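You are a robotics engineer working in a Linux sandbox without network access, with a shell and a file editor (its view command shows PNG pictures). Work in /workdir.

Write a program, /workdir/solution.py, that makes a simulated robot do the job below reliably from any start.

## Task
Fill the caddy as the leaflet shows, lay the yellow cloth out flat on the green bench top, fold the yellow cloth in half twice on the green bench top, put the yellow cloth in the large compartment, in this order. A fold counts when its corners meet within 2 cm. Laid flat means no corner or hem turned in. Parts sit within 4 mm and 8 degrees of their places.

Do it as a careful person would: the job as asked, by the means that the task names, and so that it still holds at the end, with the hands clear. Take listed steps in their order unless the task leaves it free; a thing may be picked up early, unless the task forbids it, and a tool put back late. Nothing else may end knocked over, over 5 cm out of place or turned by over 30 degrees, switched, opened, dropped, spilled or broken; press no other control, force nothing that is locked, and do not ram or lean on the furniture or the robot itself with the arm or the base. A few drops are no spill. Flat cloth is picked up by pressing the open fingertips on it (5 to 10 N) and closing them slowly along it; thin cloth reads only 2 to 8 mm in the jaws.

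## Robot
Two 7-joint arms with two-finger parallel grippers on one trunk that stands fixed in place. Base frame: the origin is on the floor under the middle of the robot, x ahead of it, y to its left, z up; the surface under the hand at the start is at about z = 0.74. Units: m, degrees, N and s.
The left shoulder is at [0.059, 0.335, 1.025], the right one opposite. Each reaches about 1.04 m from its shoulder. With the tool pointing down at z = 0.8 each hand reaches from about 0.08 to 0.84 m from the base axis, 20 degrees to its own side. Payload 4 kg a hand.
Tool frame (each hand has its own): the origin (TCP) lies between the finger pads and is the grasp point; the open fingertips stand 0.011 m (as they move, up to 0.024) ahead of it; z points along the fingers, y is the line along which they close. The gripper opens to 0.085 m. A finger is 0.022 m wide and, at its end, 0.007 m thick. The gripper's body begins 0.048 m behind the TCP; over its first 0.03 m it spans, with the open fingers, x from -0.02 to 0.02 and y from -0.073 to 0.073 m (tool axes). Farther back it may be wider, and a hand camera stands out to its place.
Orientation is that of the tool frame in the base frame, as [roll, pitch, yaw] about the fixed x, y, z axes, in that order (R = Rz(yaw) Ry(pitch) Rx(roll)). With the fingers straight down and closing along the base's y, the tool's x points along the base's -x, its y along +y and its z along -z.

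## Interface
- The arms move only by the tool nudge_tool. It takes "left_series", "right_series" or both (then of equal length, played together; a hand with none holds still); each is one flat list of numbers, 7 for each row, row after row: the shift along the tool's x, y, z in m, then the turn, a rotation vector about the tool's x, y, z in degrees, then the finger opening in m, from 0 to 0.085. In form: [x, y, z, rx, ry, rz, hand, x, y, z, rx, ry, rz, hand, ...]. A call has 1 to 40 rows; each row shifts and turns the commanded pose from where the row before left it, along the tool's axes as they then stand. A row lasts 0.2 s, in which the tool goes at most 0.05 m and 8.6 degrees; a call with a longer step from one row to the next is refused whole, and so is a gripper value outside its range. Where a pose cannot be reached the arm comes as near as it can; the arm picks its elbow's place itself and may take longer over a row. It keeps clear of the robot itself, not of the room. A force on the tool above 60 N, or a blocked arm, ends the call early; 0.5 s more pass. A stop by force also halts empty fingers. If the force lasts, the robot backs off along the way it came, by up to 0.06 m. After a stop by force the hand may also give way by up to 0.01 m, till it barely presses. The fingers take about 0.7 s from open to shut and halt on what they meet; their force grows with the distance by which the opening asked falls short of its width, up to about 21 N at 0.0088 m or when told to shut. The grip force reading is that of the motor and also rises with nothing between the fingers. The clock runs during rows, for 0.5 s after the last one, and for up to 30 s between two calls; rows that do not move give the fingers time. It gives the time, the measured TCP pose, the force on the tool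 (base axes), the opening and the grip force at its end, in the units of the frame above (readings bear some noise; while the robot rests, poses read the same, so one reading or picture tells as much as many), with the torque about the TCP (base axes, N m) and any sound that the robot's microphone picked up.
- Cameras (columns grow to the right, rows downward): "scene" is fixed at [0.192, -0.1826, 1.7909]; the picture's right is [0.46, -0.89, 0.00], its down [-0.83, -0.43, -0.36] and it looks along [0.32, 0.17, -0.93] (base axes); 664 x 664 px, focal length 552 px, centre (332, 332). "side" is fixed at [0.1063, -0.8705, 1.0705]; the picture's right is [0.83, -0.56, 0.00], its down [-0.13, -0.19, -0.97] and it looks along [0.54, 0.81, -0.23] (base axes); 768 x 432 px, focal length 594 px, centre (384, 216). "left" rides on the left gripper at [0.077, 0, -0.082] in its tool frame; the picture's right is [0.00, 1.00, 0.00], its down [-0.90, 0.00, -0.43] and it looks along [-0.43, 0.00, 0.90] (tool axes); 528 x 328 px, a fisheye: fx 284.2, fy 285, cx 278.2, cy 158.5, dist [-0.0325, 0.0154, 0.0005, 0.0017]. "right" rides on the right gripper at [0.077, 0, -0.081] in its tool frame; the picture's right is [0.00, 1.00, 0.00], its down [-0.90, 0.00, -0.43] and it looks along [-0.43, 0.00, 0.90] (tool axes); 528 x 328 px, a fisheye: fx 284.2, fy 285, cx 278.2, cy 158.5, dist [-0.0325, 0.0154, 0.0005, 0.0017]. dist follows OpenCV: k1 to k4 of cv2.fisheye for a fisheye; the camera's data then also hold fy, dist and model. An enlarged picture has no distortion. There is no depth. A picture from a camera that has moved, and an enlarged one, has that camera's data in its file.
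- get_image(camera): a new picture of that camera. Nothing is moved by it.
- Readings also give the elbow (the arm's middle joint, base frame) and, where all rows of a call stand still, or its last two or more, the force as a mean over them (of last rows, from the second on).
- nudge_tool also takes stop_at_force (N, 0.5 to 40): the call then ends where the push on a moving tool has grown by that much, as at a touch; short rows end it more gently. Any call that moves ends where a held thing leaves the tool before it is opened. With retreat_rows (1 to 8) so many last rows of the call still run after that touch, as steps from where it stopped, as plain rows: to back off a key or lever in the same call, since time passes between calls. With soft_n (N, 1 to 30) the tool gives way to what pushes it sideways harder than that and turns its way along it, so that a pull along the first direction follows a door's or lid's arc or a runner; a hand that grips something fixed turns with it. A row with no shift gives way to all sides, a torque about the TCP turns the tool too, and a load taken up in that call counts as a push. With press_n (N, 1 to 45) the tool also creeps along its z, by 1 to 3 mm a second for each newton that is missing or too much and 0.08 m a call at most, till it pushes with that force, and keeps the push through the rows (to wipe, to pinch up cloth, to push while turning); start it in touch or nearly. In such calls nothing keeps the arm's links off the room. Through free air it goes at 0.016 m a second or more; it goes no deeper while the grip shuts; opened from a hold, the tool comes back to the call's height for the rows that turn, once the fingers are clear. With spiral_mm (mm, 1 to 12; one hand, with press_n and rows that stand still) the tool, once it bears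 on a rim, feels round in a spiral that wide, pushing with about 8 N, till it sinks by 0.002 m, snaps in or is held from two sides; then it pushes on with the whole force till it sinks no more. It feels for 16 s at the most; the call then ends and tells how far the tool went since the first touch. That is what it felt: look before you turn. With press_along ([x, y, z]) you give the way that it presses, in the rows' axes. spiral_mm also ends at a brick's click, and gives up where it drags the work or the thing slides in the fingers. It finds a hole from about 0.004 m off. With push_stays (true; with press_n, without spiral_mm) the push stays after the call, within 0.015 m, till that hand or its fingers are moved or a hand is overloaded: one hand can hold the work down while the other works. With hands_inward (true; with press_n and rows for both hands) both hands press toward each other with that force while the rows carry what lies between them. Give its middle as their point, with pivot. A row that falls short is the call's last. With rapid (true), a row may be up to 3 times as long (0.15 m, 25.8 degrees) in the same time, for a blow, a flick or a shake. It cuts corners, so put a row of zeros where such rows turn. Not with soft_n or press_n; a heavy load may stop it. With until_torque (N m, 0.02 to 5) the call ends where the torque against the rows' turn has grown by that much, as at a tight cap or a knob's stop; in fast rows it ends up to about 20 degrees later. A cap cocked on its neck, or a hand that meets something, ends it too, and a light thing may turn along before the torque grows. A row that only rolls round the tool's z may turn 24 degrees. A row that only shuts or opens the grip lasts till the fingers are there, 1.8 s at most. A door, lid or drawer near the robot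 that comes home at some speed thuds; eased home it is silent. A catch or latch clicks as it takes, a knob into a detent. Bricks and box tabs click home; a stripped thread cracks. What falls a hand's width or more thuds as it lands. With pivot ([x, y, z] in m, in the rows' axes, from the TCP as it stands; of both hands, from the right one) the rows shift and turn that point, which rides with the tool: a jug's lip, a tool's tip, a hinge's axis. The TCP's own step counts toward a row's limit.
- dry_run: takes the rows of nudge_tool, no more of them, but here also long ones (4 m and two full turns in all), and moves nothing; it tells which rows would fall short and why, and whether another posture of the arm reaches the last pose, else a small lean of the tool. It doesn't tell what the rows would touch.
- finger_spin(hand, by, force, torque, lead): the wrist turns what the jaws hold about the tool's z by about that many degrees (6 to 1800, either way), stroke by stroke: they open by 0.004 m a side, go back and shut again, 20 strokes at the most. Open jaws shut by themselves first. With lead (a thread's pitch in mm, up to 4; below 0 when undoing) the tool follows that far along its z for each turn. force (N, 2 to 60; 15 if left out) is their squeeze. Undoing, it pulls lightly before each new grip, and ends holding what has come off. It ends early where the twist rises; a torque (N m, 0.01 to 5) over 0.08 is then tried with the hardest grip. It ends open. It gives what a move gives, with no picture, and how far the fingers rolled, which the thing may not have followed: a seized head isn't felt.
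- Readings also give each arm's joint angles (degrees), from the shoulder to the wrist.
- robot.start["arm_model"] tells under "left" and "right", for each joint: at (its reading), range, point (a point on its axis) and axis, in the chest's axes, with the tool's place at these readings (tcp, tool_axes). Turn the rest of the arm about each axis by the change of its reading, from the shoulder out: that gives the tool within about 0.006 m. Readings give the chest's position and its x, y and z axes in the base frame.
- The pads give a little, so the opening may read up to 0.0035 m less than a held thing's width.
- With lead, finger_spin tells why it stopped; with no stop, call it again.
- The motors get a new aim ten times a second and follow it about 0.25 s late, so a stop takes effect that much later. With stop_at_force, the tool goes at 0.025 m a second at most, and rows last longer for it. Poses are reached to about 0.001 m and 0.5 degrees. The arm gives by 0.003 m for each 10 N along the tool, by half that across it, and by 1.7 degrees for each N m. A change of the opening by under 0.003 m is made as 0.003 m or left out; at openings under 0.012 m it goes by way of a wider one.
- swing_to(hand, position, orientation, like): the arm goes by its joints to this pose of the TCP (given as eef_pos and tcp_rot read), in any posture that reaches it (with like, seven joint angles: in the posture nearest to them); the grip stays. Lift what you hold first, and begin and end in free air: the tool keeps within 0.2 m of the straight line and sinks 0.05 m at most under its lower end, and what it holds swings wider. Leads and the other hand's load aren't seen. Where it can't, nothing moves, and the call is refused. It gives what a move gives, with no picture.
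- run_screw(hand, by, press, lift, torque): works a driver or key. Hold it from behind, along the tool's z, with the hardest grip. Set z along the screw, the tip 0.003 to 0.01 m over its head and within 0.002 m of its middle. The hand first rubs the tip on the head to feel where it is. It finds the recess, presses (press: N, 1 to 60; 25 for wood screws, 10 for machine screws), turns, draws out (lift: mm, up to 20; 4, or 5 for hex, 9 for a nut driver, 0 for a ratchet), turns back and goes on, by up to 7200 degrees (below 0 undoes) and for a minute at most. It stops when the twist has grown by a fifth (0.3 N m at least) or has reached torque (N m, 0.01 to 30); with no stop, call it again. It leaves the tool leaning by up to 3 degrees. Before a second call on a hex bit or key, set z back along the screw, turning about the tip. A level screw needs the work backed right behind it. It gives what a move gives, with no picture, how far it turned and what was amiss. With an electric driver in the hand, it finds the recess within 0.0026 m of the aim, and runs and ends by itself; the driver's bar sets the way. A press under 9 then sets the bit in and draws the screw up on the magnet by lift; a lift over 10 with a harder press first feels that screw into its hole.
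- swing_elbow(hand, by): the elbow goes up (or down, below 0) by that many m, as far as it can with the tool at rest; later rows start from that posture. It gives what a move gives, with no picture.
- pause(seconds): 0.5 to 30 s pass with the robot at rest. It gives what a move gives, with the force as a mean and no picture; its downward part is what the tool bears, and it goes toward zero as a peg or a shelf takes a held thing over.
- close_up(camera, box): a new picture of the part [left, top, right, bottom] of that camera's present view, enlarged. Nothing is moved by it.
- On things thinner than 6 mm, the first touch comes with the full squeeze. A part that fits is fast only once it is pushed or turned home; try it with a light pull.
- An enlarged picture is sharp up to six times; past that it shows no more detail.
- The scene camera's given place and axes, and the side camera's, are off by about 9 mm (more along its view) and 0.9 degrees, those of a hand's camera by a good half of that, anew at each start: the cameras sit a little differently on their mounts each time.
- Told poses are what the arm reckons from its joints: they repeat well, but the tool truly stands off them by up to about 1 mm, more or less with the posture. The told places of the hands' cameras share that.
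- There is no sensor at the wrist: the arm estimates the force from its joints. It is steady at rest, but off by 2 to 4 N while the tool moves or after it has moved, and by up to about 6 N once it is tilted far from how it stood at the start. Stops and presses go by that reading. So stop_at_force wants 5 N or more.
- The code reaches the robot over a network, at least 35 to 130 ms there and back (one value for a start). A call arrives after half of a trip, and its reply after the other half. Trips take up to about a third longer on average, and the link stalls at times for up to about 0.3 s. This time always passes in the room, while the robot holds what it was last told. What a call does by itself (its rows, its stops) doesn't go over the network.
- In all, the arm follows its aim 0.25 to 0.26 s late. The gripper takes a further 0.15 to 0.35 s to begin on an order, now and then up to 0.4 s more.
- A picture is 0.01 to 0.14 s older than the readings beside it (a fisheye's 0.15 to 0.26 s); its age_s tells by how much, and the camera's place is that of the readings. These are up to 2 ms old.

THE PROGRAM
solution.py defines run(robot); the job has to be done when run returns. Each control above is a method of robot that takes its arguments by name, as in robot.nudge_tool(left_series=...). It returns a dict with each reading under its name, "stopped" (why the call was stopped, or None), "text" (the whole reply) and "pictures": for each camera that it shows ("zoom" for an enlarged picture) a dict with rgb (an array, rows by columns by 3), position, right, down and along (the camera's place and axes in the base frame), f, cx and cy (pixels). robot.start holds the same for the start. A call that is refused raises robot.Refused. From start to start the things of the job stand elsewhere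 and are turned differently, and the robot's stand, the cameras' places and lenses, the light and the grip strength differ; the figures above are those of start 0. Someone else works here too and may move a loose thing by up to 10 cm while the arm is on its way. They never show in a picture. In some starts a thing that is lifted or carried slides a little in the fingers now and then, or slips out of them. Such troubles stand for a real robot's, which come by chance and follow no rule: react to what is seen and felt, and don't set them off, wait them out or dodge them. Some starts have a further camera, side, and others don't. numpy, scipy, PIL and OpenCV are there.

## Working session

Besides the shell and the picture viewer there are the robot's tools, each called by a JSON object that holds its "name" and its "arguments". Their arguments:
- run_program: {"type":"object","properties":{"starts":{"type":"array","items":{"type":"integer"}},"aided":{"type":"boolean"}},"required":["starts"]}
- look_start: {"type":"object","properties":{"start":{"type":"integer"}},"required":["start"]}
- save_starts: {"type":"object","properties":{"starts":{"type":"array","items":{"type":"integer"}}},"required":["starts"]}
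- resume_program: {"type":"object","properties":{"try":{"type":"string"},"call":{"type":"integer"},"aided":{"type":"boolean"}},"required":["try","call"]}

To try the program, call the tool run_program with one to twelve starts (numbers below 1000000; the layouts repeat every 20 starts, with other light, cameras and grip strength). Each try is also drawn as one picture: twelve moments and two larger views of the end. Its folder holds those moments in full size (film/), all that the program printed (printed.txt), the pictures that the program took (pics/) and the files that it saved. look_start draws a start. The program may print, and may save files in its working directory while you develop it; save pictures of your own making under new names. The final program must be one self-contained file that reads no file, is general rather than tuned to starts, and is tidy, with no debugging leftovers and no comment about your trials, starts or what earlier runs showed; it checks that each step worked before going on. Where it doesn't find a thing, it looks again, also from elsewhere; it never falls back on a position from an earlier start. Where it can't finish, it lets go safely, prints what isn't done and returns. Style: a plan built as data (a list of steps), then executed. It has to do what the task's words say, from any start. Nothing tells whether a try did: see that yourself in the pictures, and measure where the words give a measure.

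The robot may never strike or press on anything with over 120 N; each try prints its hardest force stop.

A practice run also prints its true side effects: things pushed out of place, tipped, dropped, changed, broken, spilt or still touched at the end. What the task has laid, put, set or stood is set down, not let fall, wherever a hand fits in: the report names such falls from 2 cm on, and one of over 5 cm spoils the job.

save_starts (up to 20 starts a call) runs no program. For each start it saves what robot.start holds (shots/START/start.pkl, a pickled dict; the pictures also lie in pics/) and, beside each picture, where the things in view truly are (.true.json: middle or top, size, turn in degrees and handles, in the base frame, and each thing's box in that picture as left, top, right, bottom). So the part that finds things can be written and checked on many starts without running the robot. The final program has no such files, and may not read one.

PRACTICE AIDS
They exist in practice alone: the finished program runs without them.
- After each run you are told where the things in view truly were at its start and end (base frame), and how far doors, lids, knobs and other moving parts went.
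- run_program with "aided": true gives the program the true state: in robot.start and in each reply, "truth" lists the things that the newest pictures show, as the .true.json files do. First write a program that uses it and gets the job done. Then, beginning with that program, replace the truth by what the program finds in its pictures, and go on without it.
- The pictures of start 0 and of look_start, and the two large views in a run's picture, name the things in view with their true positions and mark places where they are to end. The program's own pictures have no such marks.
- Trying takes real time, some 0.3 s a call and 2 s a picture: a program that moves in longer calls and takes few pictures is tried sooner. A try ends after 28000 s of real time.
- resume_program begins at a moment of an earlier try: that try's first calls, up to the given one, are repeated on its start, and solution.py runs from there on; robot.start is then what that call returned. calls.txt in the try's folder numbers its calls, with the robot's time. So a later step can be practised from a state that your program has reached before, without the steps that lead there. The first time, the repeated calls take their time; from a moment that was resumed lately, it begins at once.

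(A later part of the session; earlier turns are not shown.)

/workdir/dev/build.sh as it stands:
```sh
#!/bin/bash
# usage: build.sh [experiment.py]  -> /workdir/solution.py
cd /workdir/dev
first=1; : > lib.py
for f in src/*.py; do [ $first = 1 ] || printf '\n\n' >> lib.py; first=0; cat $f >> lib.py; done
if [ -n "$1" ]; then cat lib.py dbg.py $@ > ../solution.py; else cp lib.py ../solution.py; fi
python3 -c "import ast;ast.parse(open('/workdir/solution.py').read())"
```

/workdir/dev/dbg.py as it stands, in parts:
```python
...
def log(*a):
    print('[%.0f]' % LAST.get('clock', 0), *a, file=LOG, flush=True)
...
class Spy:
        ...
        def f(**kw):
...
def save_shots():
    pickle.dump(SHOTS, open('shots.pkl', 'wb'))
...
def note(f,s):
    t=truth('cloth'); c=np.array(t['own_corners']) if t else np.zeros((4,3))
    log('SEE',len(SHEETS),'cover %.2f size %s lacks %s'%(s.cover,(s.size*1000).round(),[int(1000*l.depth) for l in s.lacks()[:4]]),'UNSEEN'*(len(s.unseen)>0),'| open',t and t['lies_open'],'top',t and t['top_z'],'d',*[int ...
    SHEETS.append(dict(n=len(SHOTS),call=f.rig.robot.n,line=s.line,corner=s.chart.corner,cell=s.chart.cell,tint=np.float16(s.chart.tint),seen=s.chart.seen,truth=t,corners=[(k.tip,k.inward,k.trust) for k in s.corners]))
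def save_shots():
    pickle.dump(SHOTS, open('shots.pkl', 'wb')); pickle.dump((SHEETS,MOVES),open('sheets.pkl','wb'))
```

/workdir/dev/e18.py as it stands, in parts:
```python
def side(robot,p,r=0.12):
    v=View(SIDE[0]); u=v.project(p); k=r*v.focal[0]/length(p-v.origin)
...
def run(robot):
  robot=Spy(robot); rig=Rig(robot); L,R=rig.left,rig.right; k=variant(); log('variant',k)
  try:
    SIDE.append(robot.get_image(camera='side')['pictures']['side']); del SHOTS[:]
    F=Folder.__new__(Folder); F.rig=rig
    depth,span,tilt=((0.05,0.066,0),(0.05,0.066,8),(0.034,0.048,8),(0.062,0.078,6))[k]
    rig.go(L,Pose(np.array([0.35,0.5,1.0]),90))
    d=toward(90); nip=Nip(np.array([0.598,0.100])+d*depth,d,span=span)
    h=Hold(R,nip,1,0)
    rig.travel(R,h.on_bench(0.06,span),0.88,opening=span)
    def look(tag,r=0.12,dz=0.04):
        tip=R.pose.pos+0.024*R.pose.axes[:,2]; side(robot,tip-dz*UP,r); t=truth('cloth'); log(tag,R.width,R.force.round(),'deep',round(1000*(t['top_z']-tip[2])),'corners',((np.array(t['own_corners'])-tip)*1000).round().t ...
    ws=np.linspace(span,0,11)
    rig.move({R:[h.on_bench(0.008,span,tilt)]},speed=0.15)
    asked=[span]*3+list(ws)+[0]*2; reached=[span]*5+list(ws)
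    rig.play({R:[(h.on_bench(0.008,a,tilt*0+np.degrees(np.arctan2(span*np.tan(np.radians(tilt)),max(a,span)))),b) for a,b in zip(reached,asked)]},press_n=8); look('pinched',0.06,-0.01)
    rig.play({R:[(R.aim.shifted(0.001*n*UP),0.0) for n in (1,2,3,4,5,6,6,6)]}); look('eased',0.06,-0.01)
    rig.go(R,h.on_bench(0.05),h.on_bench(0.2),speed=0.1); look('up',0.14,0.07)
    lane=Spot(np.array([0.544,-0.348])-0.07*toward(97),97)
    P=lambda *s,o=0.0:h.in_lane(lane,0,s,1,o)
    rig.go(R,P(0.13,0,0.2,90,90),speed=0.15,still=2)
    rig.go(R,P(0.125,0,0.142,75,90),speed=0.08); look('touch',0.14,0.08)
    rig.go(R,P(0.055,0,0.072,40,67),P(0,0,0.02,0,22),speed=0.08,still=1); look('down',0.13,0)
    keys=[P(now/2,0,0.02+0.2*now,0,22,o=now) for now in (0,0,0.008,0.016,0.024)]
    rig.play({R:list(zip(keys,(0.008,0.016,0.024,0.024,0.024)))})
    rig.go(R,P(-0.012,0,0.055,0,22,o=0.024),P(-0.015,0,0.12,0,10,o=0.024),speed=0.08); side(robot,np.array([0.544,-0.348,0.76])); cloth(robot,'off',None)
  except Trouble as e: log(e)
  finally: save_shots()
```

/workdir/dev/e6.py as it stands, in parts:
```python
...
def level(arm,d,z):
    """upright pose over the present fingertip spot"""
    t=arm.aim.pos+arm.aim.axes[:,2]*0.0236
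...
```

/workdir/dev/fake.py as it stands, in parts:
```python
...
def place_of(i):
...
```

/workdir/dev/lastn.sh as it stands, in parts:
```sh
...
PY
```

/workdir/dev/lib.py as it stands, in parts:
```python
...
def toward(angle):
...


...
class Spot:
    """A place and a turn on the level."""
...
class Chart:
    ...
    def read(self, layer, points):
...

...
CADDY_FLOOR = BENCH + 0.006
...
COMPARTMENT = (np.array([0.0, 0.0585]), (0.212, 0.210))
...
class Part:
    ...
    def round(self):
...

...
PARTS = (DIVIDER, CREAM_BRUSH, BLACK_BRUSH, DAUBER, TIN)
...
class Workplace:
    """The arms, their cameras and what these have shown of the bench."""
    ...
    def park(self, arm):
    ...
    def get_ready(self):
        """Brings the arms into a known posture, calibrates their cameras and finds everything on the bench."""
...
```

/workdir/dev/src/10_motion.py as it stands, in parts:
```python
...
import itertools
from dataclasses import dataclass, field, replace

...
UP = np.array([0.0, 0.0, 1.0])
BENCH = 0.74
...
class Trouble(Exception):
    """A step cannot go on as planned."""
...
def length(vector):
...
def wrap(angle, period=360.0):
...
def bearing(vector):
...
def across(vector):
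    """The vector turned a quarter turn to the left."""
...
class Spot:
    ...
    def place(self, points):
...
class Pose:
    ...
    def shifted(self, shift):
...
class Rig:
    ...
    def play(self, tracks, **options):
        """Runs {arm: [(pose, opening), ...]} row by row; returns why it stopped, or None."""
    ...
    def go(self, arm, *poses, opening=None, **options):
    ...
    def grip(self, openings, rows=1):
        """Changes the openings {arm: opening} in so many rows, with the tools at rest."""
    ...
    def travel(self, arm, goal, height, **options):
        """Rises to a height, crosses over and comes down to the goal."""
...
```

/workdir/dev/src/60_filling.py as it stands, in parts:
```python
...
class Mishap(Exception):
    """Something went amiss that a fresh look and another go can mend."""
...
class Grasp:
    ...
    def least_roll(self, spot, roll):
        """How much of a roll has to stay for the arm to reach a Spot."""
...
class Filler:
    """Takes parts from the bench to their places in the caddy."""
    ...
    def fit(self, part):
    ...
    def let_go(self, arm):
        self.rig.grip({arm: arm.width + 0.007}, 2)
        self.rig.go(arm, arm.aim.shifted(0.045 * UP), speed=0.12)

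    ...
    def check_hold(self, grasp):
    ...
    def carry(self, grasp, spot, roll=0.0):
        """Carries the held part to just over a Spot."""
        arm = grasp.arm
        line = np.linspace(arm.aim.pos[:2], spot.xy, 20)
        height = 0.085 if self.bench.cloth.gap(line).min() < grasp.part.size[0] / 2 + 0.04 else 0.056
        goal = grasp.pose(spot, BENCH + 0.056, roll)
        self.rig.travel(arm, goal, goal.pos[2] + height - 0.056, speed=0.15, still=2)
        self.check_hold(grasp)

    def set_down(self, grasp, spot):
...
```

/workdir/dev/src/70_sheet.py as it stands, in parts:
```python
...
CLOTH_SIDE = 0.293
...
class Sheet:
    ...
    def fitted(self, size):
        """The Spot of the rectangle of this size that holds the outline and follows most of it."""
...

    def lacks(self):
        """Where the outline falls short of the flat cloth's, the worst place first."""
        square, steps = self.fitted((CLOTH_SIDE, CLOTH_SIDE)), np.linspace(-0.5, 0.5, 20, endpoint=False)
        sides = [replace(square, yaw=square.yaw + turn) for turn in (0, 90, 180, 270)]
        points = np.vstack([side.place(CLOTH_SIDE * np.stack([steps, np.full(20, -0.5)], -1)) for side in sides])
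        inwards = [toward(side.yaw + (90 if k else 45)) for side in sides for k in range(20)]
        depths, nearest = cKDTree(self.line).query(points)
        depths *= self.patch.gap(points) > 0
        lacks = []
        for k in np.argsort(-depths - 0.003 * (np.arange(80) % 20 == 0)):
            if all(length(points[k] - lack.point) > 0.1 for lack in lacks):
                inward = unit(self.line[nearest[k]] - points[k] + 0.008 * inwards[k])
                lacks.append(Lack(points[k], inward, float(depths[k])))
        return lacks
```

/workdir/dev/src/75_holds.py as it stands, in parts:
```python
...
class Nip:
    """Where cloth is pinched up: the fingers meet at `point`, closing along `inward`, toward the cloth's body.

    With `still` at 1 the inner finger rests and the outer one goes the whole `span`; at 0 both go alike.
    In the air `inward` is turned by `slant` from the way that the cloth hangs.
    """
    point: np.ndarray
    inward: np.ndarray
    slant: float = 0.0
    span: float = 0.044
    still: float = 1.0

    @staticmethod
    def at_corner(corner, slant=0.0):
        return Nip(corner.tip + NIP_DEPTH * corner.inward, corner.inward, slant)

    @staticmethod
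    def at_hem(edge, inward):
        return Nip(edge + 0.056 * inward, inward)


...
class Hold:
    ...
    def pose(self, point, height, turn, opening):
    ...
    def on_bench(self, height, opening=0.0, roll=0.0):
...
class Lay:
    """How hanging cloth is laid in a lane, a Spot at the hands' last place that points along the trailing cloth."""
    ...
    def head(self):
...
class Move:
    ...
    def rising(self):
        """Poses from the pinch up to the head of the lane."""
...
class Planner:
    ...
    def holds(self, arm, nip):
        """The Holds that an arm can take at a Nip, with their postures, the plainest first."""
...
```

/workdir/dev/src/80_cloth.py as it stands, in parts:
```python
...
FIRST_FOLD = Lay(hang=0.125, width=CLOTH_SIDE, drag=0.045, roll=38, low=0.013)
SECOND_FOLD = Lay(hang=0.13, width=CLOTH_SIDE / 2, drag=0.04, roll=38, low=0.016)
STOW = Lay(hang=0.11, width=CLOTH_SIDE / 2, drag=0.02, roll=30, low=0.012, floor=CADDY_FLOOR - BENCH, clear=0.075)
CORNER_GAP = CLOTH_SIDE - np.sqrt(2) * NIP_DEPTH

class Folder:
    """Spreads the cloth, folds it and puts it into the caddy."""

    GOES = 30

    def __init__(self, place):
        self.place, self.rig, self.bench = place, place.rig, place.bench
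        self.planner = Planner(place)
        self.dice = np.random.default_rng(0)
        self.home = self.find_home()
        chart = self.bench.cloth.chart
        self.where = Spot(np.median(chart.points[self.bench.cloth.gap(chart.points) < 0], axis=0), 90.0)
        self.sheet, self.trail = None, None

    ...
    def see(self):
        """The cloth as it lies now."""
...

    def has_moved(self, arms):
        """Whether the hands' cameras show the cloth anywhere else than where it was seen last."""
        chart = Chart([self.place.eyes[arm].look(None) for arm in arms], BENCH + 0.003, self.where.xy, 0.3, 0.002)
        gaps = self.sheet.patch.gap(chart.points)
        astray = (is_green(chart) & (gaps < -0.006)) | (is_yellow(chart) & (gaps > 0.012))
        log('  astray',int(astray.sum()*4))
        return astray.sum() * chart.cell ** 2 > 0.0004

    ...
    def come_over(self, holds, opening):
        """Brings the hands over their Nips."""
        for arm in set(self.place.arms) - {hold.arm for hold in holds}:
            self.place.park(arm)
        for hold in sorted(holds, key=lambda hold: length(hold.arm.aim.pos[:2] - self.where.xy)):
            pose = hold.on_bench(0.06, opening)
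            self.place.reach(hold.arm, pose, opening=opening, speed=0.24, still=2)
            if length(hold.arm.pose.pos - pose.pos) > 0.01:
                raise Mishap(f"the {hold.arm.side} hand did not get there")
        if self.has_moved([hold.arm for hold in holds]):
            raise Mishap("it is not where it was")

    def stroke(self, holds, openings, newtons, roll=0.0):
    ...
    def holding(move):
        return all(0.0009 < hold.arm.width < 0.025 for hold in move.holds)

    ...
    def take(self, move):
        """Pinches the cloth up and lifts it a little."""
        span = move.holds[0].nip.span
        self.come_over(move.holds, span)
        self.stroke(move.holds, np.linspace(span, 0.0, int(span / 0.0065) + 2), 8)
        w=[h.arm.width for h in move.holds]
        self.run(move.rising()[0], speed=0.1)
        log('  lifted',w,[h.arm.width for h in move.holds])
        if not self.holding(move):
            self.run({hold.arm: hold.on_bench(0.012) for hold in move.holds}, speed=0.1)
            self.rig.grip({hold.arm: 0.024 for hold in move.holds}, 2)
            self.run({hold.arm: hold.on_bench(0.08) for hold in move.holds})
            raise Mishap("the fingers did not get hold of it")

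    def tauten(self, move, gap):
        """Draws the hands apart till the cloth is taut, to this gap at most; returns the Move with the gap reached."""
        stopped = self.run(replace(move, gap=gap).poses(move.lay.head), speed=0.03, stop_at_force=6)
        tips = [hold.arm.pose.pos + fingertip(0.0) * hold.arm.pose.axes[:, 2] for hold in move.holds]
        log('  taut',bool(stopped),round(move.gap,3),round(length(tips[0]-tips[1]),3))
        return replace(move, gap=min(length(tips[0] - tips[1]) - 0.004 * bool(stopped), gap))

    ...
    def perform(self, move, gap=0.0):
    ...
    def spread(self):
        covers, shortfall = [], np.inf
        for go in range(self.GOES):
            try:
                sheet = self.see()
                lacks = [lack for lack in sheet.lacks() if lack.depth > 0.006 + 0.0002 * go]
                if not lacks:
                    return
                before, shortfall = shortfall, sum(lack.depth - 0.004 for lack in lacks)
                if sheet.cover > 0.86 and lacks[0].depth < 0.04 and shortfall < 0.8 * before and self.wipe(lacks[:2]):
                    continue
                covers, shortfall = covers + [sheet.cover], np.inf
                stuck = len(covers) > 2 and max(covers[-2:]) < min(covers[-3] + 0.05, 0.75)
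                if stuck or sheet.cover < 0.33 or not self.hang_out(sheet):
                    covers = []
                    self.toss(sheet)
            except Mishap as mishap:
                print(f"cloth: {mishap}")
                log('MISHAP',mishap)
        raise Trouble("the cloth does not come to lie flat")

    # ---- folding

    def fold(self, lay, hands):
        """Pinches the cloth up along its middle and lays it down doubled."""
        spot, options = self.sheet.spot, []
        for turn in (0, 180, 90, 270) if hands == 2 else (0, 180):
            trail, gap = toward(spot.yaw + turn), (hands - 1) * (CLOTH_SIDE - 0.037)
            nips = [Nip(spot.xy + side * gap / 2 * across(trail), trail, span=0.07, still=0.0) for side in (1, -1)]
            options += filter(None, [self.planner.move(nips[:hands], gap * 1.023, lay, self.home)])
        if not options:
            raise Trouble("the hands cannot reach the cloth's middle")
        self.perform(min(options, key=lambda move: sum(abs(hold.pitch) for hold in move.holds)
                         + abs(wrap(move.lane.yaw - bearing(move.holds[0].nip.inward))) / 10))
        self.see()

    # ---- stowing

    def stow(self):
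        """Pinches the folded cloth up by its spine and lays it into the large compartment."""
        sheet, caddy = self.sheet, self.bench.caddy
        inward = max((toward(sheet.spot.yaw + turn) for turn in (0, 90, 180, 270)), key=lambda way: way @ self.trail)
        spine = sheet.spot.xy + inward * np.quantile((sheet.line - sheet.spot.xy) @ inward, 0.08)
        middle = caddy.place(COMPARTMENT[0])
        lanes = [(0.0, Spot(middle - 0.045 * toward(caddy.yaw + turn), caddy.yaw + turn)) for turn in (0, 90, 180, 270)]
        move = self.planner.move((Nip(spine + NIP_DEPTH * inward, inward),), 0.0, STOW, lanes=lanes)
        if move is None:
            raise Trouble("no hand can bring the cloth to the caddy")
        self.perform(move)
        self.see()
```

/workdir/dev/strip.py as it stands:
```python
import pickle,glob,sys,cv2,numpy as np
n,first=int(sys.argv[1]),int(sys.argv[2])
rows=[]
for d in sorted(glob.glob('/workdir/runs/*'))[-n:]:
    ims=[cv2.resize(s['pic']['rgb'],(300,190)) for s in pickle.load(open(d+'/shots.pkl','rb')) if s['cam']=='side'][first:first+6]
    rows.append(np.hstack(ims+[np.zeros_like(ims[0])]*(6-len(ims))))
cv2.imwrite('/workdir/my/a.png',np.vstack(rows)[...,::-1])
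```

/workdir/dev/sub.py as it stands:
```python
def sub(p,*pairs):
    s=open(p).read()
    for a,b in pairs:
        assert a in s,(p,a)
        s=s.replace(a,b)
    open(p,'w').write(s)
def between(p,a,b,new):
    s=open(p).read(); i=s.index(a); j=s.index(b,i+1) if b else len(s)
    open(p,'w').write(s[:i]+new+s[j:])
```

{"name": "resume_program", "arguments": {"try": "045_start0", "call": 146, "aided": true}}

```text
start 0: the program ran to its end; ended at 346 s after 18 calls; force stops 0; side effects: caddy brush black on the floor; caddy dauber on the floor; caddy tin on the floor; picture: runs/060_start0/film.png
truly, at the start (base frame, m): wooden caddy middle [0.602, -0.34, 0.755], turned 97.0 degrees; divider middle [0.385, 0.171, 0.758], turned -89.0 degrees; cream shoe brush middle [0.63, -0.097, 0.759], turned 122.0 degrees; black shoe brush middle [0.472, 0.231, 0.759], turned -76.0 degrees; round dauber middle [0.569, 0.365, 0.758], turned 64.0 degrees; red wax tin middle [0.533, 0.113, 0.752], turned -120.0 degrees; yellow cloth middle [0.663, 0.229, 0.763], its own corners [[0.652, 0.242, 0.741], [0.665, 0.139, 0.741], [0.658, 0.328, 0.757], [0.635, 0.34, 0.741]], 21% lying open; green bench top top [0.68, -0.1, 0.74], turned -90.0 degrees; large compartment top [0.544, -0.348, 0.746], turned 97.0 degrees
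truly, at the end (base frame, m): wooden caddy middle [0.602, -0.34, 0.755], turned 97.0 degrees; divider middle [0.375, 0.355, 0.744], turned -98.0 degrees; cream shoe brush middle [0.631, -0.097, 0.759], turned 121.0 degrees; round dauber middle [0.271, 0.933, 0.017], turned 158.0 degrees; red wax tin middle [0.287, 0.566, 0.012], turned -48.0 degrees; yellow cloth middle [0.536, -0.331, 0.757], its own corners [[0.499, -0.21, 0.773], [0.598, -0.29, 0.748], [0.611, -0.295, 0.747], [0.491, -0.217, 0.777]], 31% lying open; green bench top top [0.68, -0.1, 0.74], turned -90.0 degrees; large compartment top [0.544, -0.348, 0.746], turned 97.0 degrees
```

{"name": "resume_program", "arguments": {"try": "045_start0", "call": 146, "aided": true}}

```text
start 0: the program ran to its end; ended at 345 s after 18 calls; force stops 0; side effects: caddy brush black on the floor; caddy dauber on the floor; caddy tin on the floor; picture: runs/061_start0/film.png
truly, at the start (base frame, m): wooden caddy middle [0.602, -0.34, 0.755], turned 97.0 degrees; divider middle [0.385, 0.171, 0.758], turned -89.0 degrees; cream shoe brush middle [0.63, -0.097, 0.759], turned 122.0 degrees; black shoe brush middle [0.472, 0.231, 0.759], turned -76.0 degrees; round dauber middle [0.569, 0.365, 0.758], turned 64.0 degrees; red wax tin middle [0.533, 0.113, 0.752], turned -120.0 degrees; yellow cloth middle [0.663, 0.229, 0.763], its own corners [[0.652, 0.242, 0.741], [0.665, 0.139, 0.741], [0.658, 0.328, 0.757], [0.635, 0.34, 0.741]], 21% lying open; green bench top top [0.68, -0.1, 0.74], turned -90.0 degrees; large compartment top [0.544, -0.348, 0.746], turned 97.0 degrees
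truly, at the end (base frame, m): wooden caddy middle [0.602, -0.34, 0.755], turned 97.0 degrees; divider middle [0.375, 0.355, 0.744], turned -98.0 degrees; cream shoe brush middle [0.631, -0.097, 0.759], turned 121.0 degrees; round dauber middle [0.271, 0.933, 0.017], turned 158.0 degrees; red wax tin middle [0.287, 0.566, 0.012], turned -48.0 degrees; yellow cloth middle [0.545, -0.362, 0.752], its own corners [[0.602, -0.283, 0.755], [0.599, -0.285, 0.758], [0.61, -0.307, 0.747], [0.596, -0.288, 0.755]], 26% lying open; green bench top top [0.68, -0.1, 0.74], turned -90.0 degrees; large compartment top [0.544, -0.348, 0.746], turned 97.0 degrees
```

```bash
cd /workdir/dev; ./lastn.sh 3 | sed 's/\[\[0\..*\]\]//; s/\.0,/,/g; s/\.0\]/]/g'; python3 strip.py 3 0
```

```text
== 059_start0
[313] variant 0
[326] pinched 0.0072 [-0. -1.  8.] deep 29 corners [[62, 103, 9], [59, 93, 5], [69, 96, -2], [60, 103, 6]]
[326] pinched  open 0.22 top 0.772 d [11, 13, 14, 4, 15, 10]
[328] eased 0.004 [1. 2. 3.] deep 29 corners [[64, 102, 9], [60, 93, 5], [70, 96, -2], [61, 102, 7]]
[328] eased  open 0.22 top 0.772 d [11, 13, 14, 4, 14, 9]
[328]   unreachable? right [0.598  0.15   0.9636] 180 [ 0. -0.]
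[330] up 0.0036 [-0.  1. -1.] deep 27 corners [[68, 36, -89], [63, 27, -82], [72, 37, -98], [64, 41, -90]]
[330] up  open 0.12 top 0.866 d [12, 21, 12, 6, 10, 16]
[337] touch 0.0036 [-0.  0.  1.] deep 25 corners [[58, 11, -99], [52, 11, -88], [54, -5, -134], [39, 32, -117]]
[337] touch  open 0.13 top 0.906 d [13, 49, 43, 34, 39, 38]
[341] down 0.0036 [-1.  2.  1.] deep 24 corners [[58, 106, -10], [52, 97, -9], [53, 127, -12], [27, 121, -0]]
[341] down  open 0.24 top 0.783 d [11, 30, 29, 36, 22, 36]
[345] off  open 0.24 top 0.782 d [11, 28, 28, 35, 20, 35]
== 060_start0
[313] variant 1
[326] pinched 0.0112 [-0. -1.  7.] deep 18 corners [[65, 120, 9], [62, 111, 6], [72, 114, -1], [61, 121, 8]]
[326] pinched  open 0.24 top 0.76 d [10, 13, 16, 4, 14, 10]
[328] eased 0.0108 [0. 2. 2.] deep 21 corners [[66, 122, 8], [62, 113, 5], [73, 116, -2], [62, 123, 7]]
[328] eased  open 0.25 top 0.764 d [10, 13, 16, 4, 14, 10]
[328]   unreachable? right [0.598  0.15   0.9636] 180 [ 0. -0.]
[331] up 0.0108 [-1.  1. -1.] deep 15 corners [[68, 66, -90], [69, 54, -95], [75, 57, -101], [64, 66, -92]]
[331] up  open 0.15 top 0.857 d [13, 9, 17, 4, 16, 13]
[337] touch 0.0108 [ 1.  0. -0.] deep 16 corners [[-32, 97, -127], [55, 14, -115], [68, -5, -133], [-43, 83, -133]]
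[337] touch  open 0.16 top 0.896 d [121, 29, 142, 19, 143, 121]
[341] down 0.0108 [2. 1. 0.] deep 30 corners [[-52, 207, 14], [47, 126, -11], [60, 122, -12], [-60, 200, 18]]
[341] down  open 0.3 top 0.789 d [130, 14, 146, 11, 143, 133]
[346] off  open 0.31 top 0.788 d [130, 14, 146, 11, 143, 133]
== 061_start0
[313] variant 2
[325] pinched 0.0076 [-1. -2.  8.] deep 19 corners [[56, 132, 9], [54, 122, 6], [64, 126, -1], [53, 133, 8]]
[325] pinched  open 0.25 top 0.761 d [11, 13, 16, 3, 14, 11]
[328] eased 0.006 [0. 1. 3.] deep 18 corners [[59, 133, 8], [56, 123, 5], [66, 127, -2], [55, 134, 7]]
[328] eased  open 0.25 top 0.761 d [11, 13, 16, 4, 14, 11]
[328]   unreachable? right [0.598  0.134  0.9636] 180 [ 0. -0.]
[331] up 0.0043 [-0.  1. -0.] deep 15 corners [[62, -6, -136], [56, -7, -121], [75, -28, -128], [62, -8, -136]]
[331] up  open 0.07 top 0.9 d [16, 29, 25, 2, 27, 16]
[337] touch 0.0043 [-0.  0.  0.] deep 14 corners [[59, 8, -135], [53, 6, -122], [71, -20, -132], [60, 6, -135]]
[337] touch  open 0.07 top 0.896 d [14, 33, 28, 2, 31, 15]
[341] down 0.0043 [-1.  2.  1.] deep 13 corners [[49, 135, -5], [46, 133, -3], [57, 111, -14], [43, 130, -5]]
[341] down  open 0.25 top 0.774 d [4, 27, 25, 8, 27, 5]
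[345] off  open 0.26 top 0.771 d [5, 27, 25, 8, 27, 5]
```

View /workdir/my/a.png

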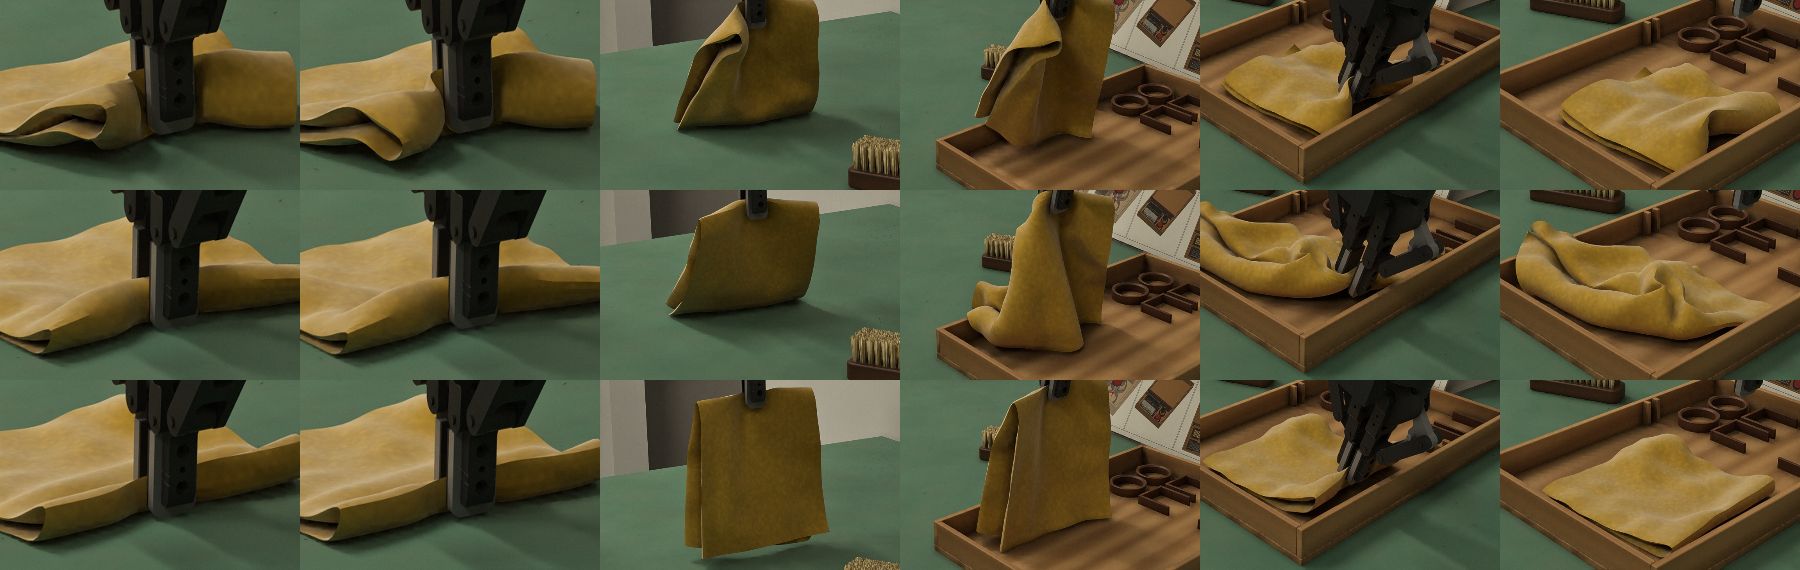

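```bash
cd /workdir/dev; python3 - <<'E'
from sub import *
sub('e18.py',("((0.05,0.066,0),(0.05,0.066,8),(0.034,0.048,8),(0.062,0.078,6))[k]","((0.034,0.048,8),(0.034,0.048,4),(0.028,0.044,0))[k]"),
("lane=Spot(np.array([0.544,-0.348])-0.07*toward(97),97)","yaw=(97,97,97)[k]; lane=Spot(np.array([0.544,-0.348])-0.07*toward(yaw),yaw)"),
("P(0.13,0,0.2,90,90)","P(0.21,0,0.2,65,90)"),("P(0.125,0,0.142,75,90)","P(0.21,0,0.16,65,90),P(0.095,0,0.074,40,68)"),("P(0.055,0,0.072,40,67),P(0,0,0.02,0,22)","P(0,0,0.02,0,22)"))
E
./build.sh e18.py; echo 0 > counter
```

```text
(no output)
```

{"name": "resume_program", "arguments": {"try": "045_start0", "call": 146, "aided": true}}

```text
start 0: the program ran to its end; ended at 346 s after 18 calls; force stops 0; side effects: caddy brush black on the floor; caddy dauber on the floor; caddy tin on the floor; picture: runs/062_start0/film.png
truly, at the start (base frame, m): wooden caddy middle [0.602, -0.34, 0.755], turned 97.0 degrees; divider middle [0.385, 0.171, 0.758], turned -89.0 degrees; cream shoe brush middle [0.63, -0.097, 0.759], turned 122.0 degrees; black shoe brush middle [0.472, 0.231, 0.759], turned -76.0 degrees; round dauber middle [0.569, 0.365, 0.758], turned 64.0 degrees; red wax tin middle [0.533, 0.113, 0.752], turned -120.0 degrees; yellow cloth middle [0.663, 0.229, 0.763], its own corners [[0.652, 0.242, 0.741], [0.665, 0.139, 0.741], [0.658, 0.328, 0.757], [0.635, 0.34, 0.741]], 21% lying open; green bench top top [0.68, -0.1, 0.74], turned -90.0 degrees; large compartment top [0.544, -0.348, 0.746], turned 97.0 degrees
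truly, at the end (base frame, m): wooden caddy middle [0.602, -0.34, 0.755], turned 97.0 degrees; divider middle [0.375, 0.355, 0.744], turned -98.0 degrees; cream shoe brush middle [0.631, -0.097, 0.759], turned 121.0 degrees; round dauber middle [0.271, 0.933, 0.017], turned 158.0 degrees; red wax tin middle [0.287, 0.566, 0.012], turned -48.0 degrees; yellow cloth middle [0.546, -0.363, 0.75], its own corners [[0.598, -0.281, 0.757], [0.587, -0.3, 0.752], [0.612, -0.283, 0.747], [0.602, -0.283, 0.757]], 27% lying open; green bench top top [0.68, -0.1, 0.74], turned -90.0 degrees; large compartment top [0.544, -0.348, 0.746], turned 97.0 degrees
```

{"name": "resume_program", "arguments": {"try": "045_start0", "call": 146, "aided": true}}

```text
start 0: the program ran to its end; ended at 346 s after 18 calls; force stops 0; side effects: caddy brush black on the floor; caddy dauber on the floor; caddy tin on the floor; picture: runs/063_start0/film.png
truly, at the start (base frame, m): wooden caddy middle [0.602, -0.34, 0.755], turned 97.0 degrees; divider middle [0.385, 0.171, 0.758], turned -89.0 degrees; cream shoe brush middle [0.63, -0.097, 0.759], turned 122.0 degrees; black shoe brush middle [0.472, 0.231, 0.759], turned -76.0 degrees; round dauber middle [0.569, 0.365, 0.758], turned 64.0 degrees; red wax tin middle [0.533, 0.113, 0.752], turned -120.0 degrees; yellow cloth middle [0.663, 0.229, 0.763], its own corners [[0.652, 0.242, 0.741], [0.665, 0.139, 0.741], [0.658, 0.328, 0.757], [0.635, 0.34, 0.741]], 21% lying open; green bench top top [0.68, -0.1, 0.74], turned -90.0 degrees; large compartment top [0.544, -0.348, 0.746], turned 97.0 degrees
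truly, at the end (base frame, m): wooden caddy middle [0.602, -0.34, 0.755], turned 97.0 degrees; divider middle [0.375, 0.355, 0.744], turned -98.0 degrees; cream shoe brush middle [0.631, -0.097, 0.759], turned 121.0 degrees; round dauber middle [0.271, 0.933, 0.017], turned 158.0 degrees; red wax tin middle [0.287, 0.566, 0.012], turned -48.0 degrees; yellow cloth middle [0.54, -0.323, 0.757], its own corners [[0.511, -0.192, 0.767], [0.598, -0.288, 0.749], [0.633, -0.287, 0.747], [0.48, -0.207, 0.764]], 35% lying open; green bench top top [0.68, -0.1, 0.74], turned -90.0 degrees; large compartment top [0.544, -0.348, 0.746], turned 97.0 degrees
```

{"name": "resume_program", "arguments": {"try": "045_start0", "call": 146, "aided": true}}

```text
start 0: the program ran to its end; ended at 345 s after 18 calls; force stops 0; side effects: caddy brush black on the floor; caddy dauber on the floor; caddy tin on the floor; picture: runs/064_start0/film.png
truly, at the start (base frame, m): wooden caddy middle [0.602, -0.34, 0.755], turned 97.0 degrees; divider middle [0.385, 0.171, 0.758], turned -89.0 degrees; cream shoe brush middle [0.63, -0.097, 0.759], turned 122.0 degrees; black shoe brush middle [0.472, 0.231, 0.759], turned -76.0 degrees; round dauber middle [0.569, 0.365, 0.758], turned 64.0 degrees; red wax tin middle [0.533, 0.113, 0.752], turned -120.0 degrees; yellow cloth middle [0.663, 0.229, 0.763], its own corners [[0.652, 0.242, 0.741], [0.665, 0.139, 0.741], [0.658, 0.328, 0.757], [0.635, 0.34, 0.741]], 21% lying open; green bench top top [0.68, -0.1, 0.74], turned -90.0 degrees; large compartment top [0.544, -0.348, 0.746], turned 97.0 degrees
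truly, at the end (base frame, m): wooden caddy middle [0.602, -0.34, 0.755], turned 97.0 degrees; divider middle [0.375, 0.355, 0.744], turned -98.0 degrees; cream shoe brush middle [0.631, -0.097, 0.759], turned 121.0 degrees; round dauber middle [0.271, 0.933, 0.017], turned 158.0 degrees; red wax tin middle [0.287, 0.566, 0.012], turned -48.0 degrees; yellow cloth middle [0.544, -0.353, 0.75], its own corners [[0.596, -0.274, 0.76], [0.593, -0.3, 0.752], [0.608, -0.276, 0.747], [0.595, -0.274, 0.757]], 27% lying open; green bench top top [0.68, -0.1, 0.74], turned -90.0 degrees; large compartment top [0.544, -0.348, 0.746], turned 97.0 degrees
```

```bash
cd /workdir/dev; ./lastn.sh 3 | sed 's/\[\[0\..*\]\]//; s/corners.*//' | grep -v -E 'unreach|pinched  |eased  '; python3 strip.py 3 0
```

```text
== 062_start0
[313] variant 0
[326] pinched 0.0053 [-1. -1.  8.] deep 22 
[328] eased 0.0048 [1. 2. 3.] deep 19 
[331] up 0.0043 [ 0.  1. -0.] deep 15 
[331] up  open 0.08 top 0.9 d [22, 33, 21, 2, 23, 22]
[338] touch 0.0043 [1. 0. 0.] deep 17 
[338] touch  open 0.22 top 0.831 d [12, 28, 20, 3, 22, 14]
[341] down 0.0043 [-1.  2.  1.] deep 17 
[341] down  open 0.25 top 0.778 d [23, 31, 14, 5, 17, 23]
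[346] off  open 0.27 top 0.771 d [23, 31, 14, 4, 17, 23]
== 063_start0
[313] variant 1
[326] pinched 0.0112 [-1. -1.  9.] deep 19 
[328] eased 0.0108 [-0.  1.  3.] deep 18 
[331] up 0.0108 [ 0.  1. -1.] deep 16 
[331] up  open 0.1 top 0.902 d [40, 41, 77, 4, 75, 43]
[338] touch 0.0103 [0. 0. 1.] deep 17 
[338] touch  open 0.24 top 0.831 d [83, 43, 139, 72, 119, 101]
[341] down 0.0103 [-1.  2.  0.] deep 24 
[341] down  open 0.34 top 0.784 d [131, 35, 173, 34, 157, 143]
[345] off  open 0.35 top 0.784 d [131, 35, 173, 35, 156, 144]
== 064_start0
[313] variant 2
[325] pinched 0.0076 [-1. -2.  9.] deep 22 
[328] eased 0.006 [1. 2. 3.] deep 18 
[331] up 0.006 [ 0.  1. -1.] deep 13 
[331] up  open 0.07 top 0.909 d [16, 29, 27, 2, 29, 14]
[339] touch 0.0056 [ 1. -0. -0.] deep 10 
[339] touch  open 0.22 top 0.823 d [13, 23, 22, 4, 21, 12]
[341] down 0.0056 [2. 1. 0.] deep 11 
[341] down  open 0.26 top 0.769 d [28, 30, 17, 3, 18, 28]
[345] off  open 0.27 top 0.769 d [27, 29, 17, 3, 18, 27]
```

View /workdir/my/a.png

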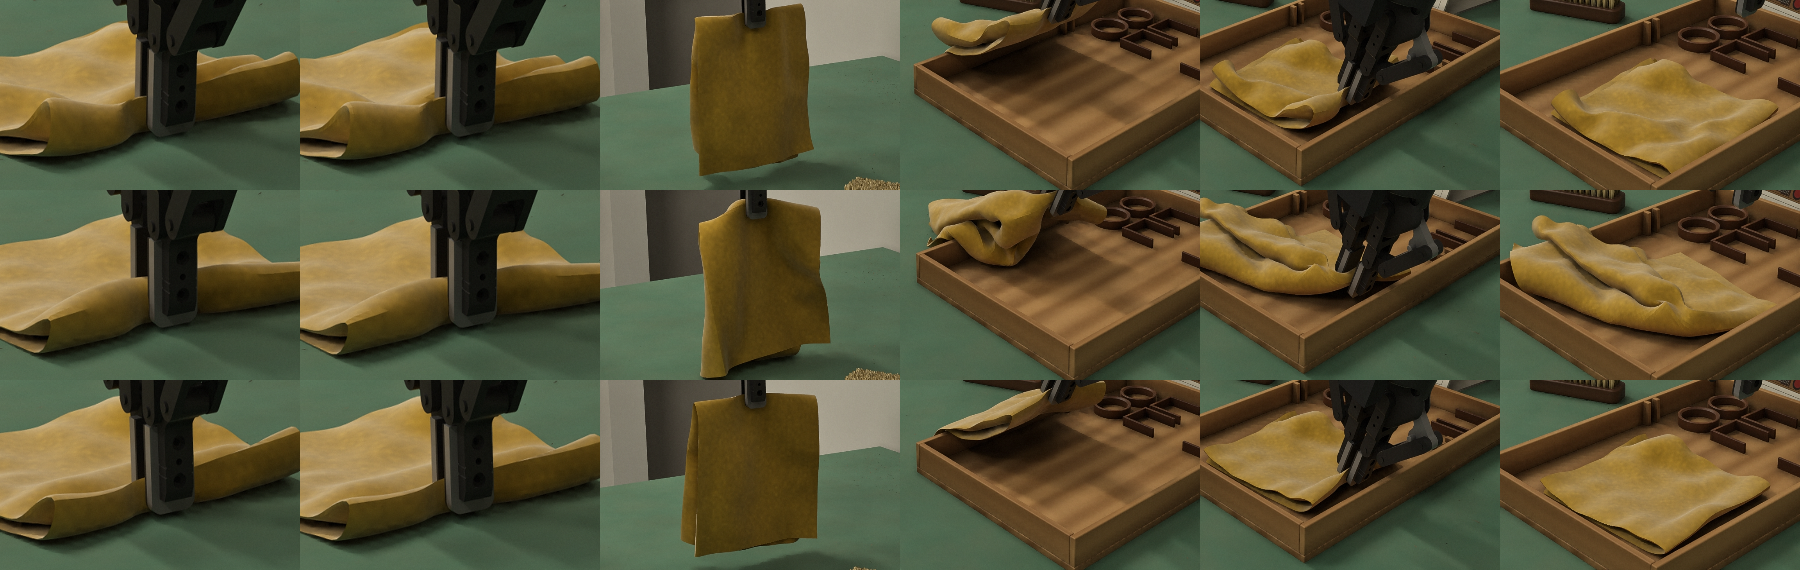

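```bash
cd /workdir/dev
python3 - <<'E'
from sub import *
sub('src/75_holds.py',
('''    span: float = 0.044
    still: float = 1.0
''','''    span: float = 0.044
    still: float = 1.0
    wad: tuple = (0.0009, 0.025)    # the openings that tell of a good hold
'''))
sub('src/80_cloth.py',
("STOW = Lay(hang=0.11, width=CLOTH_SIDE / 2, drag=0.02, roll=30, low=0.012, floor=CADDY_FLOOR - BENCH, clear=0.075)",
 "STOW = Lay(hang=0.135, width=CLOTH_SIDE / 2, drag=0.075, roll=20, low=0.014, floor=CADDY_FLOOR - BENCH, clear=0.07)"),
('''class Folder:
''','''class Spoilt(Exception):
    """The cloth has to be laid out anew."""


class Folder:
'''),
('''        return all(0.0009 < hold.arm.width < 0.025 for hold in move.holds)''','''        return all(hold.nip.wad[0] < hold.arm.width < hold.nip.wad[1] for hold in move.holds)'''))
between('src/80_cloth.py',"        w=[h.arm.width for h in move.holds]","    def tauten",
'''        w=[h.arm.width for h in move.holds]
        self.rig.play({hold.arm: [(hold.arm.aim.shifted(0.001 * min(row, 6) * UP), 0.0) for row in range(1, 9)]
                       for hold in move.holds})
        v=[h.arm.width for h in move.holds]
        if self.holding(move):
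            self.run(move.rising()[0], speed=0.1)
        log('  lifted',w,v,[h.arm.width for h in move.holds])
        if not self.holding(move):
            self.run({hold.arm: hold.on_bench(0.012) for hold in move.holds}, speed=0.1)
            self.rig.grip({hold.arm: 0.03 for hold in move.holds}, 3)
            self.run({hold.arm: hold.on_bench(0.08) for hold in move.holds})
            raise Mishap("the fingers did not get hold of it")

''')
s=open('src/80_cloth.py').read()
s=s[:s.index('    # ---- folding')]+'''    # ---- folding

    def expect(self, layers):
        """Looks at the cloth, which should lie neatly in so many layers."""
        sheet = self.sheet if self.sheet is not None else self.see()
        size = CLOTH_SIDE * np.array({1: (1, 1), 2: (1, 0.5), 4: (0.5, 0.5)}[layers])
        lack = sheet.lacks(size)[0].depth
        log('expect',layers,((sheet.size-size)*1000).round(),round(lack*1000))
        if np.max(np.abs(sheet.size - size)) > 0.02 or lack > 0.016:
            raise Spoilt("it does not lie as it should")
        return sheet

    def fold(self, layers):
        """Pinches the cloth of so many layers up along its middle and lays it down doubled."""
        spot, options = self.expect(layers).spot, []
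        lay, hands, turns = (FIRST_FOLD, 2, (0, 90, 180, 270)) if layers == 1 else (SECOND_FOLD, 1, (0, 180))
        for trail in (toward(spot.yaw + turn) for turn in turns):
            gap = (hands - 1) * (CLOTH_SIDE - 0.037)
            nips = [Nip(spot.xy + side * gap / 2 * across(trail), trail, span=0.07, still=0.0) for side in (1, -1)]
            options += filter(None, [self.planner.move(nips[:hands], gap * 1.023, lay, self.home)])
        if not options:
            raise Trouble("the hands cannot reach the cloth's middle")
        move = min(options, key=lambda move: sum(abs(hold.pitch) for hold in move.holds)
                   + abs(wrap(move.lane.yaw - bearing(move.holds[0].nip.inward))) / 10)
        log('fold',layers,'along last trail',round(move.holds[0].nip.inward@self.trail,1))
        self.perform(move)
        self.expect(2 * layers)

    # ---- stowing

    def stow(self):
        """Pinches the folded cloth up by its spine and draws it over a wall into the large compartment."""
        sheet, caddy = self.expect(4), self.bench.caddy
        inward = max((toward(sheet.spot.yaw + turn) for turn in (0, 90, 180, 270)), key=lambda way: way @ self.trail)
        spine = sheet.spot.xy + inward * np.quantile((sheet.line - sheet.spot.xy) @ inward, 0.08)
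        nip = Nip(spine + self.dice.uniform(0.026, 0.034) * inward, inward, span=0.046, wad=(0.0026, 0.008))
        middle = caddy.place(COMPARTMENT[0])
        lanes = [Spot(middle - 0.068 * toward(caddy.yaw + turn), caddy.yaw + turn) for turn in (0, 180, 90)]
        lanes = [(cost, lane) for cost, lane in zip((0, 0, 0.5), lanes) if self.bench.leaflet.gap(lane.place(STOW.head[:2])) > 0.05]
        move = self.planner.move((nip,), 0.0, STOW, lanes=lanes)
        if move is None:
            raise Trouble("no hand can bring the cloth to the caddy")
        self.perform(move)
        self.expect(4)
'''
s=s.replace('''        span = move.holds[0].nip.span
        self.come_over(move.holds, span)
''','''        span = move.holds[0].nip.span
        self.come_over(move.holds, span)
''').replace('''        if self.has_moved([hold.arm for hold in holds]):
            raise Mishap("it is not where it was")
''','''        sheet, self.sheet = self.sheet, None
        if self.has_moved(sheet, [hold.arm for hold in holds]):
            raise Mishap("it is not where it was")
''').replace('''    def has_moved(self, arms):
        """Whether the hands' cameras show the cloth anywhere else than where it was seen last."""''','''    def has_moved(self, sheet, arms):
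        """Whether the hands' cameras show the cloth anywhere else than where it was seen."""''').replace("gaps = self.sheet.patch.gap","gaps = sheet.patch.gap").replace("sheet.lacks() if","sheet.lacks((CLOTH_SIDE, CLOTH_SIDE)) if").replace("self.sheet, self.trail = None, None","self.sheet, self.trail = None, toward(0)")
s=s.replace('''        for hold in sorted(holds, key=lambda hold: length(hold.arm.aim.pos[:2] - self.where.xy)):''','''        sheet, self.sheet = self.sheet, None
        for hold in sorted(holds, key=lambda hold: length(hold.arm.aim.pos[:2] - self.where.xy)):''').replace('''        sheet, self.sheet = self.sheet, None
        if self.has_moved''','''        if self.has_moved''')
open('src/80_cloth.py','w').write(s)
between('src/70_sheet.py','    def lacks(self):','        depths, nearest',
'''    def lacks(self, size):
        """Where the outline falls short of a rectangle's of this size, the worst place first."""
        tips = self.fitted(size).place(np.multiply(size, [(-0.5, -0.5), (0.5, -0.5), (0.5, 0.5), (-0.5, 0.5)]))
        sides = list(zip(tips, np.roll(tips, -1, 0)))
        points = np.vstack([np.linspace(start, end, 20, endpoint=False) for start, end in sides])
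        inwards = [toward(bearing(end - start) + (90 if k else 45)) for start, end in sides for k in range(20)]
''')
sub('dbg.py',("s.lacks()[:4]","s.lacks((CLOTH_SIDE,CLOTH_SIDE))[:4]"))
E
cat > src/90_plan.py <<'E'
# ---------------------------------------------------------------- the plan

class Job:
    """The robot at its bench, with the helpers that the steps of the plan call on."""

    def __init__(self, robot):
        self.place = Workplace(robot)

    @cached_property
    def filler(self):
        return Filler(self.place)

    @cached_property
    def folder(self):
        return Folder(self.place)


@dataclass(frozen=True)
class Step:
    name: str
    act: Callable
    goes: int = 1           # how often it is tried in a row


LAY_FLAT = Step("lay the cloth out flat", lambda job: job.folder.spread())
PLAN = [
    Step("look over the bench", lambda job: job.place.get_ready()),
    *(Step(f"put the {part.name} in its place", lambda job, part=part: job.filler.fit(part)) for part in PARTS),
    LAY_FLAT,
    Step("fold the cloth in half", lambda job: job.folder.fold(layers=1), goes=4),
    Step("fold the cloth in half again", lambda job: job.folder.fold(layers=2), goes=4),
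    Step("put the cloth in the large compartment", lambda job: job.folder.stow(), goes=6),
    Step("take the hands clear", lambda job: [job.place.park(arm) for arm in job.place.arms]),
]
FRESH_STARTS = 1


def carry_out(job, step):
    for _ in range(step.goes):
        try:
            return step.act(job)
        except Mishap as mishap:
            print(f"{step.name}: {mishap}")
            log('MISHAP',step.name,mishap)
    raise Trouble("it went amiss time and again")


def run(robot):
    robot=Spy(robot)
    job, index, fresh_starts = Job(robot), 0, 0
    try:
        while index < len(PLAN):
            try:
                log('STEP',PLAN[index].name,robot.n)
                carry_out(job, PLAN[index])
                index += 1
            except Spoilt as reason:
                print(f"{PLAN[index].name}: {reason}")
                log('SPOILT',reason)
                fresh_starts += 1
                if fresh_starts > FRESH_STARTS:
                    raise Trouble("the cloth came out wrong time and again") from reason
                index = PLAN.index(LAY_FLAT)
        log('DONE')
    except (Trouble, robot.Refused) as trouble:
        log('TROUBLE',trouble)
        print(f"Stopped: {trouble}. Not done: " + "; ".join(step.name for step in PLAN[index:]))
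    except Exception:
        import traceback; log(traceback.format_exc())
    finally: save_shots()
E
sed -i 's/^from dataclasses import dataclass, field, replace/from dataclasses import dataclass, field, replace\nfrom functools import cached_property\nfrom typing import Callable/' src/10_motion.py
sed -i 's/    GOES = 30/    GOES = 14/' src/80_cloth.py
python3 - <<'E'
from sub import *
sub('src/60_filling.py',("        self.rig.go(arm, arm.aim.shifted(0.045 * UP), speed=0.12)","        self.rig.go(arm, arm.aim.shifted(np.clip(BENCH + 0.08 - arm.aim.pos[2], 0.005, 0.045) * UP), speed=0.12)"))
sub('src/60_filling.py',('''        self.rig.travel(arm, goal, goal.pos[2] + height - 0.056, speed=0.15, still=2)
        self.check_hold(grasp)
''','''        level = grasp.pose(spot, BENCH + 0.056, grasp.least_roll(spot, roll))
        if not self.rig.travel(arm, level, level.pos[2] + height - 0.056, speed=0.12) or self.holds(grasp):
            self.rig.go(arm, goal, speed=0.12, still=2)
        self.check_hold(grasp)
'''))
E
: > empty.py; ./build.sh empty.py; cat fake.py; cat > t12.py <<'E'
from fake import *
lib.log=lambda *a:None
for k in range(20):
    p=place_of(k); f=Folder(p); caddy=p.bench.caddy; middle=caddy.place(COMPARTMENT[0]); out=[]
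    for turn in (0,180,90):
        lane=Spot(middle-0.068*toward(caddy.yaw+turn),caddy.yaw+turn); r=''
        for yaw in (0,90,180,270):
            m=f.planner.move((Nip(f.home-0.04*toward(yaw),toward(yaw)),),0.0,STOW,lanes=[(0,lane)])
            r+='-' if m is None else m.holds[0].arm.side[0]+str(abs(m.holds[0].pitch)//10)
        out.append('%s %.2f'%(r,p.bench.leaflet.gap(lane.place(STOW.head[:2]))))
    print(k,middle.round(2),round(caddy.yaw),f.home.round(2),out)
E
time python3 t12.py
```

```text
"""Offline: a Workplace with a kinematic fake robot, for the planner."""
from t_survey import *
import time,lib
def bench_of(i):
    f=f'/workdir/dev/cache/b{i}.pkl'
    if not os.path.exists(f):
        d=sorted(glob.glob(f'/workdir/runs/03[5678]_start{i}'))[-1]; _,S,eyes,views=load(d); b=Bench(views); b.spots={}
        os.makedirs('/workdir/dev/cache',exist_ok=True); pickle.dump(b,open(f,'wb'))
    return pickle.load(open(f,'rb'))
class R:
    def __init__(s,i): s.start=pickle.load(open(f'/workdir/shots/{i}/start.pkl','rb'))
def place_of(i):
    p=Workplace(R(i)); p.bench=bench_of(i)
    for a in p.arms: a.room=p.bench.hand_room
    return pTraceback (most recent call last):
  File "/workdir/dev/t12.py", line 10, in <module>
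    out.append('%s %.2f'%(r,p.bench.leaflet.gap(lane.place(STOW.head[:2]))))
                            ~~~~~~~~~~~~~~~~~~~^^^^^^^^^^^^^^^^^^^^^^^^^^^
  File "/workdir/dev/lib.py", line 892, in gap
    return self.chart.read(self.gaps, points) + 1.0
           ~~~~~~~~~~~~~~~^^^^^^^^^^^^^^^^^^^
  File "/workdir/dev/lib.py", line 670, in read
    return sample(np.float32(layer), self.cells(points))
  File "/workdir/dev/lib.py", line 485, in sample
    return values.reshape(-1, *image.shape[2:])[:len(flat)].reshape(*np.shape(pixels)[:-1], *image.shape[2:])
           ~~~~~~~~~~~~~~~~~~~~~~~~~~~~~~~~~~~~~~~~~~~~~~~~~~~~~~~~^^^^^^^^^^^^^^^^^^^^^^^^^^^^^^^^^^^^^^^^^^
TypeError: reshape() takes exactly 1 argument (0 given)

real	0m0.940s
user	0m0.853s
sys	0m0.124s
```

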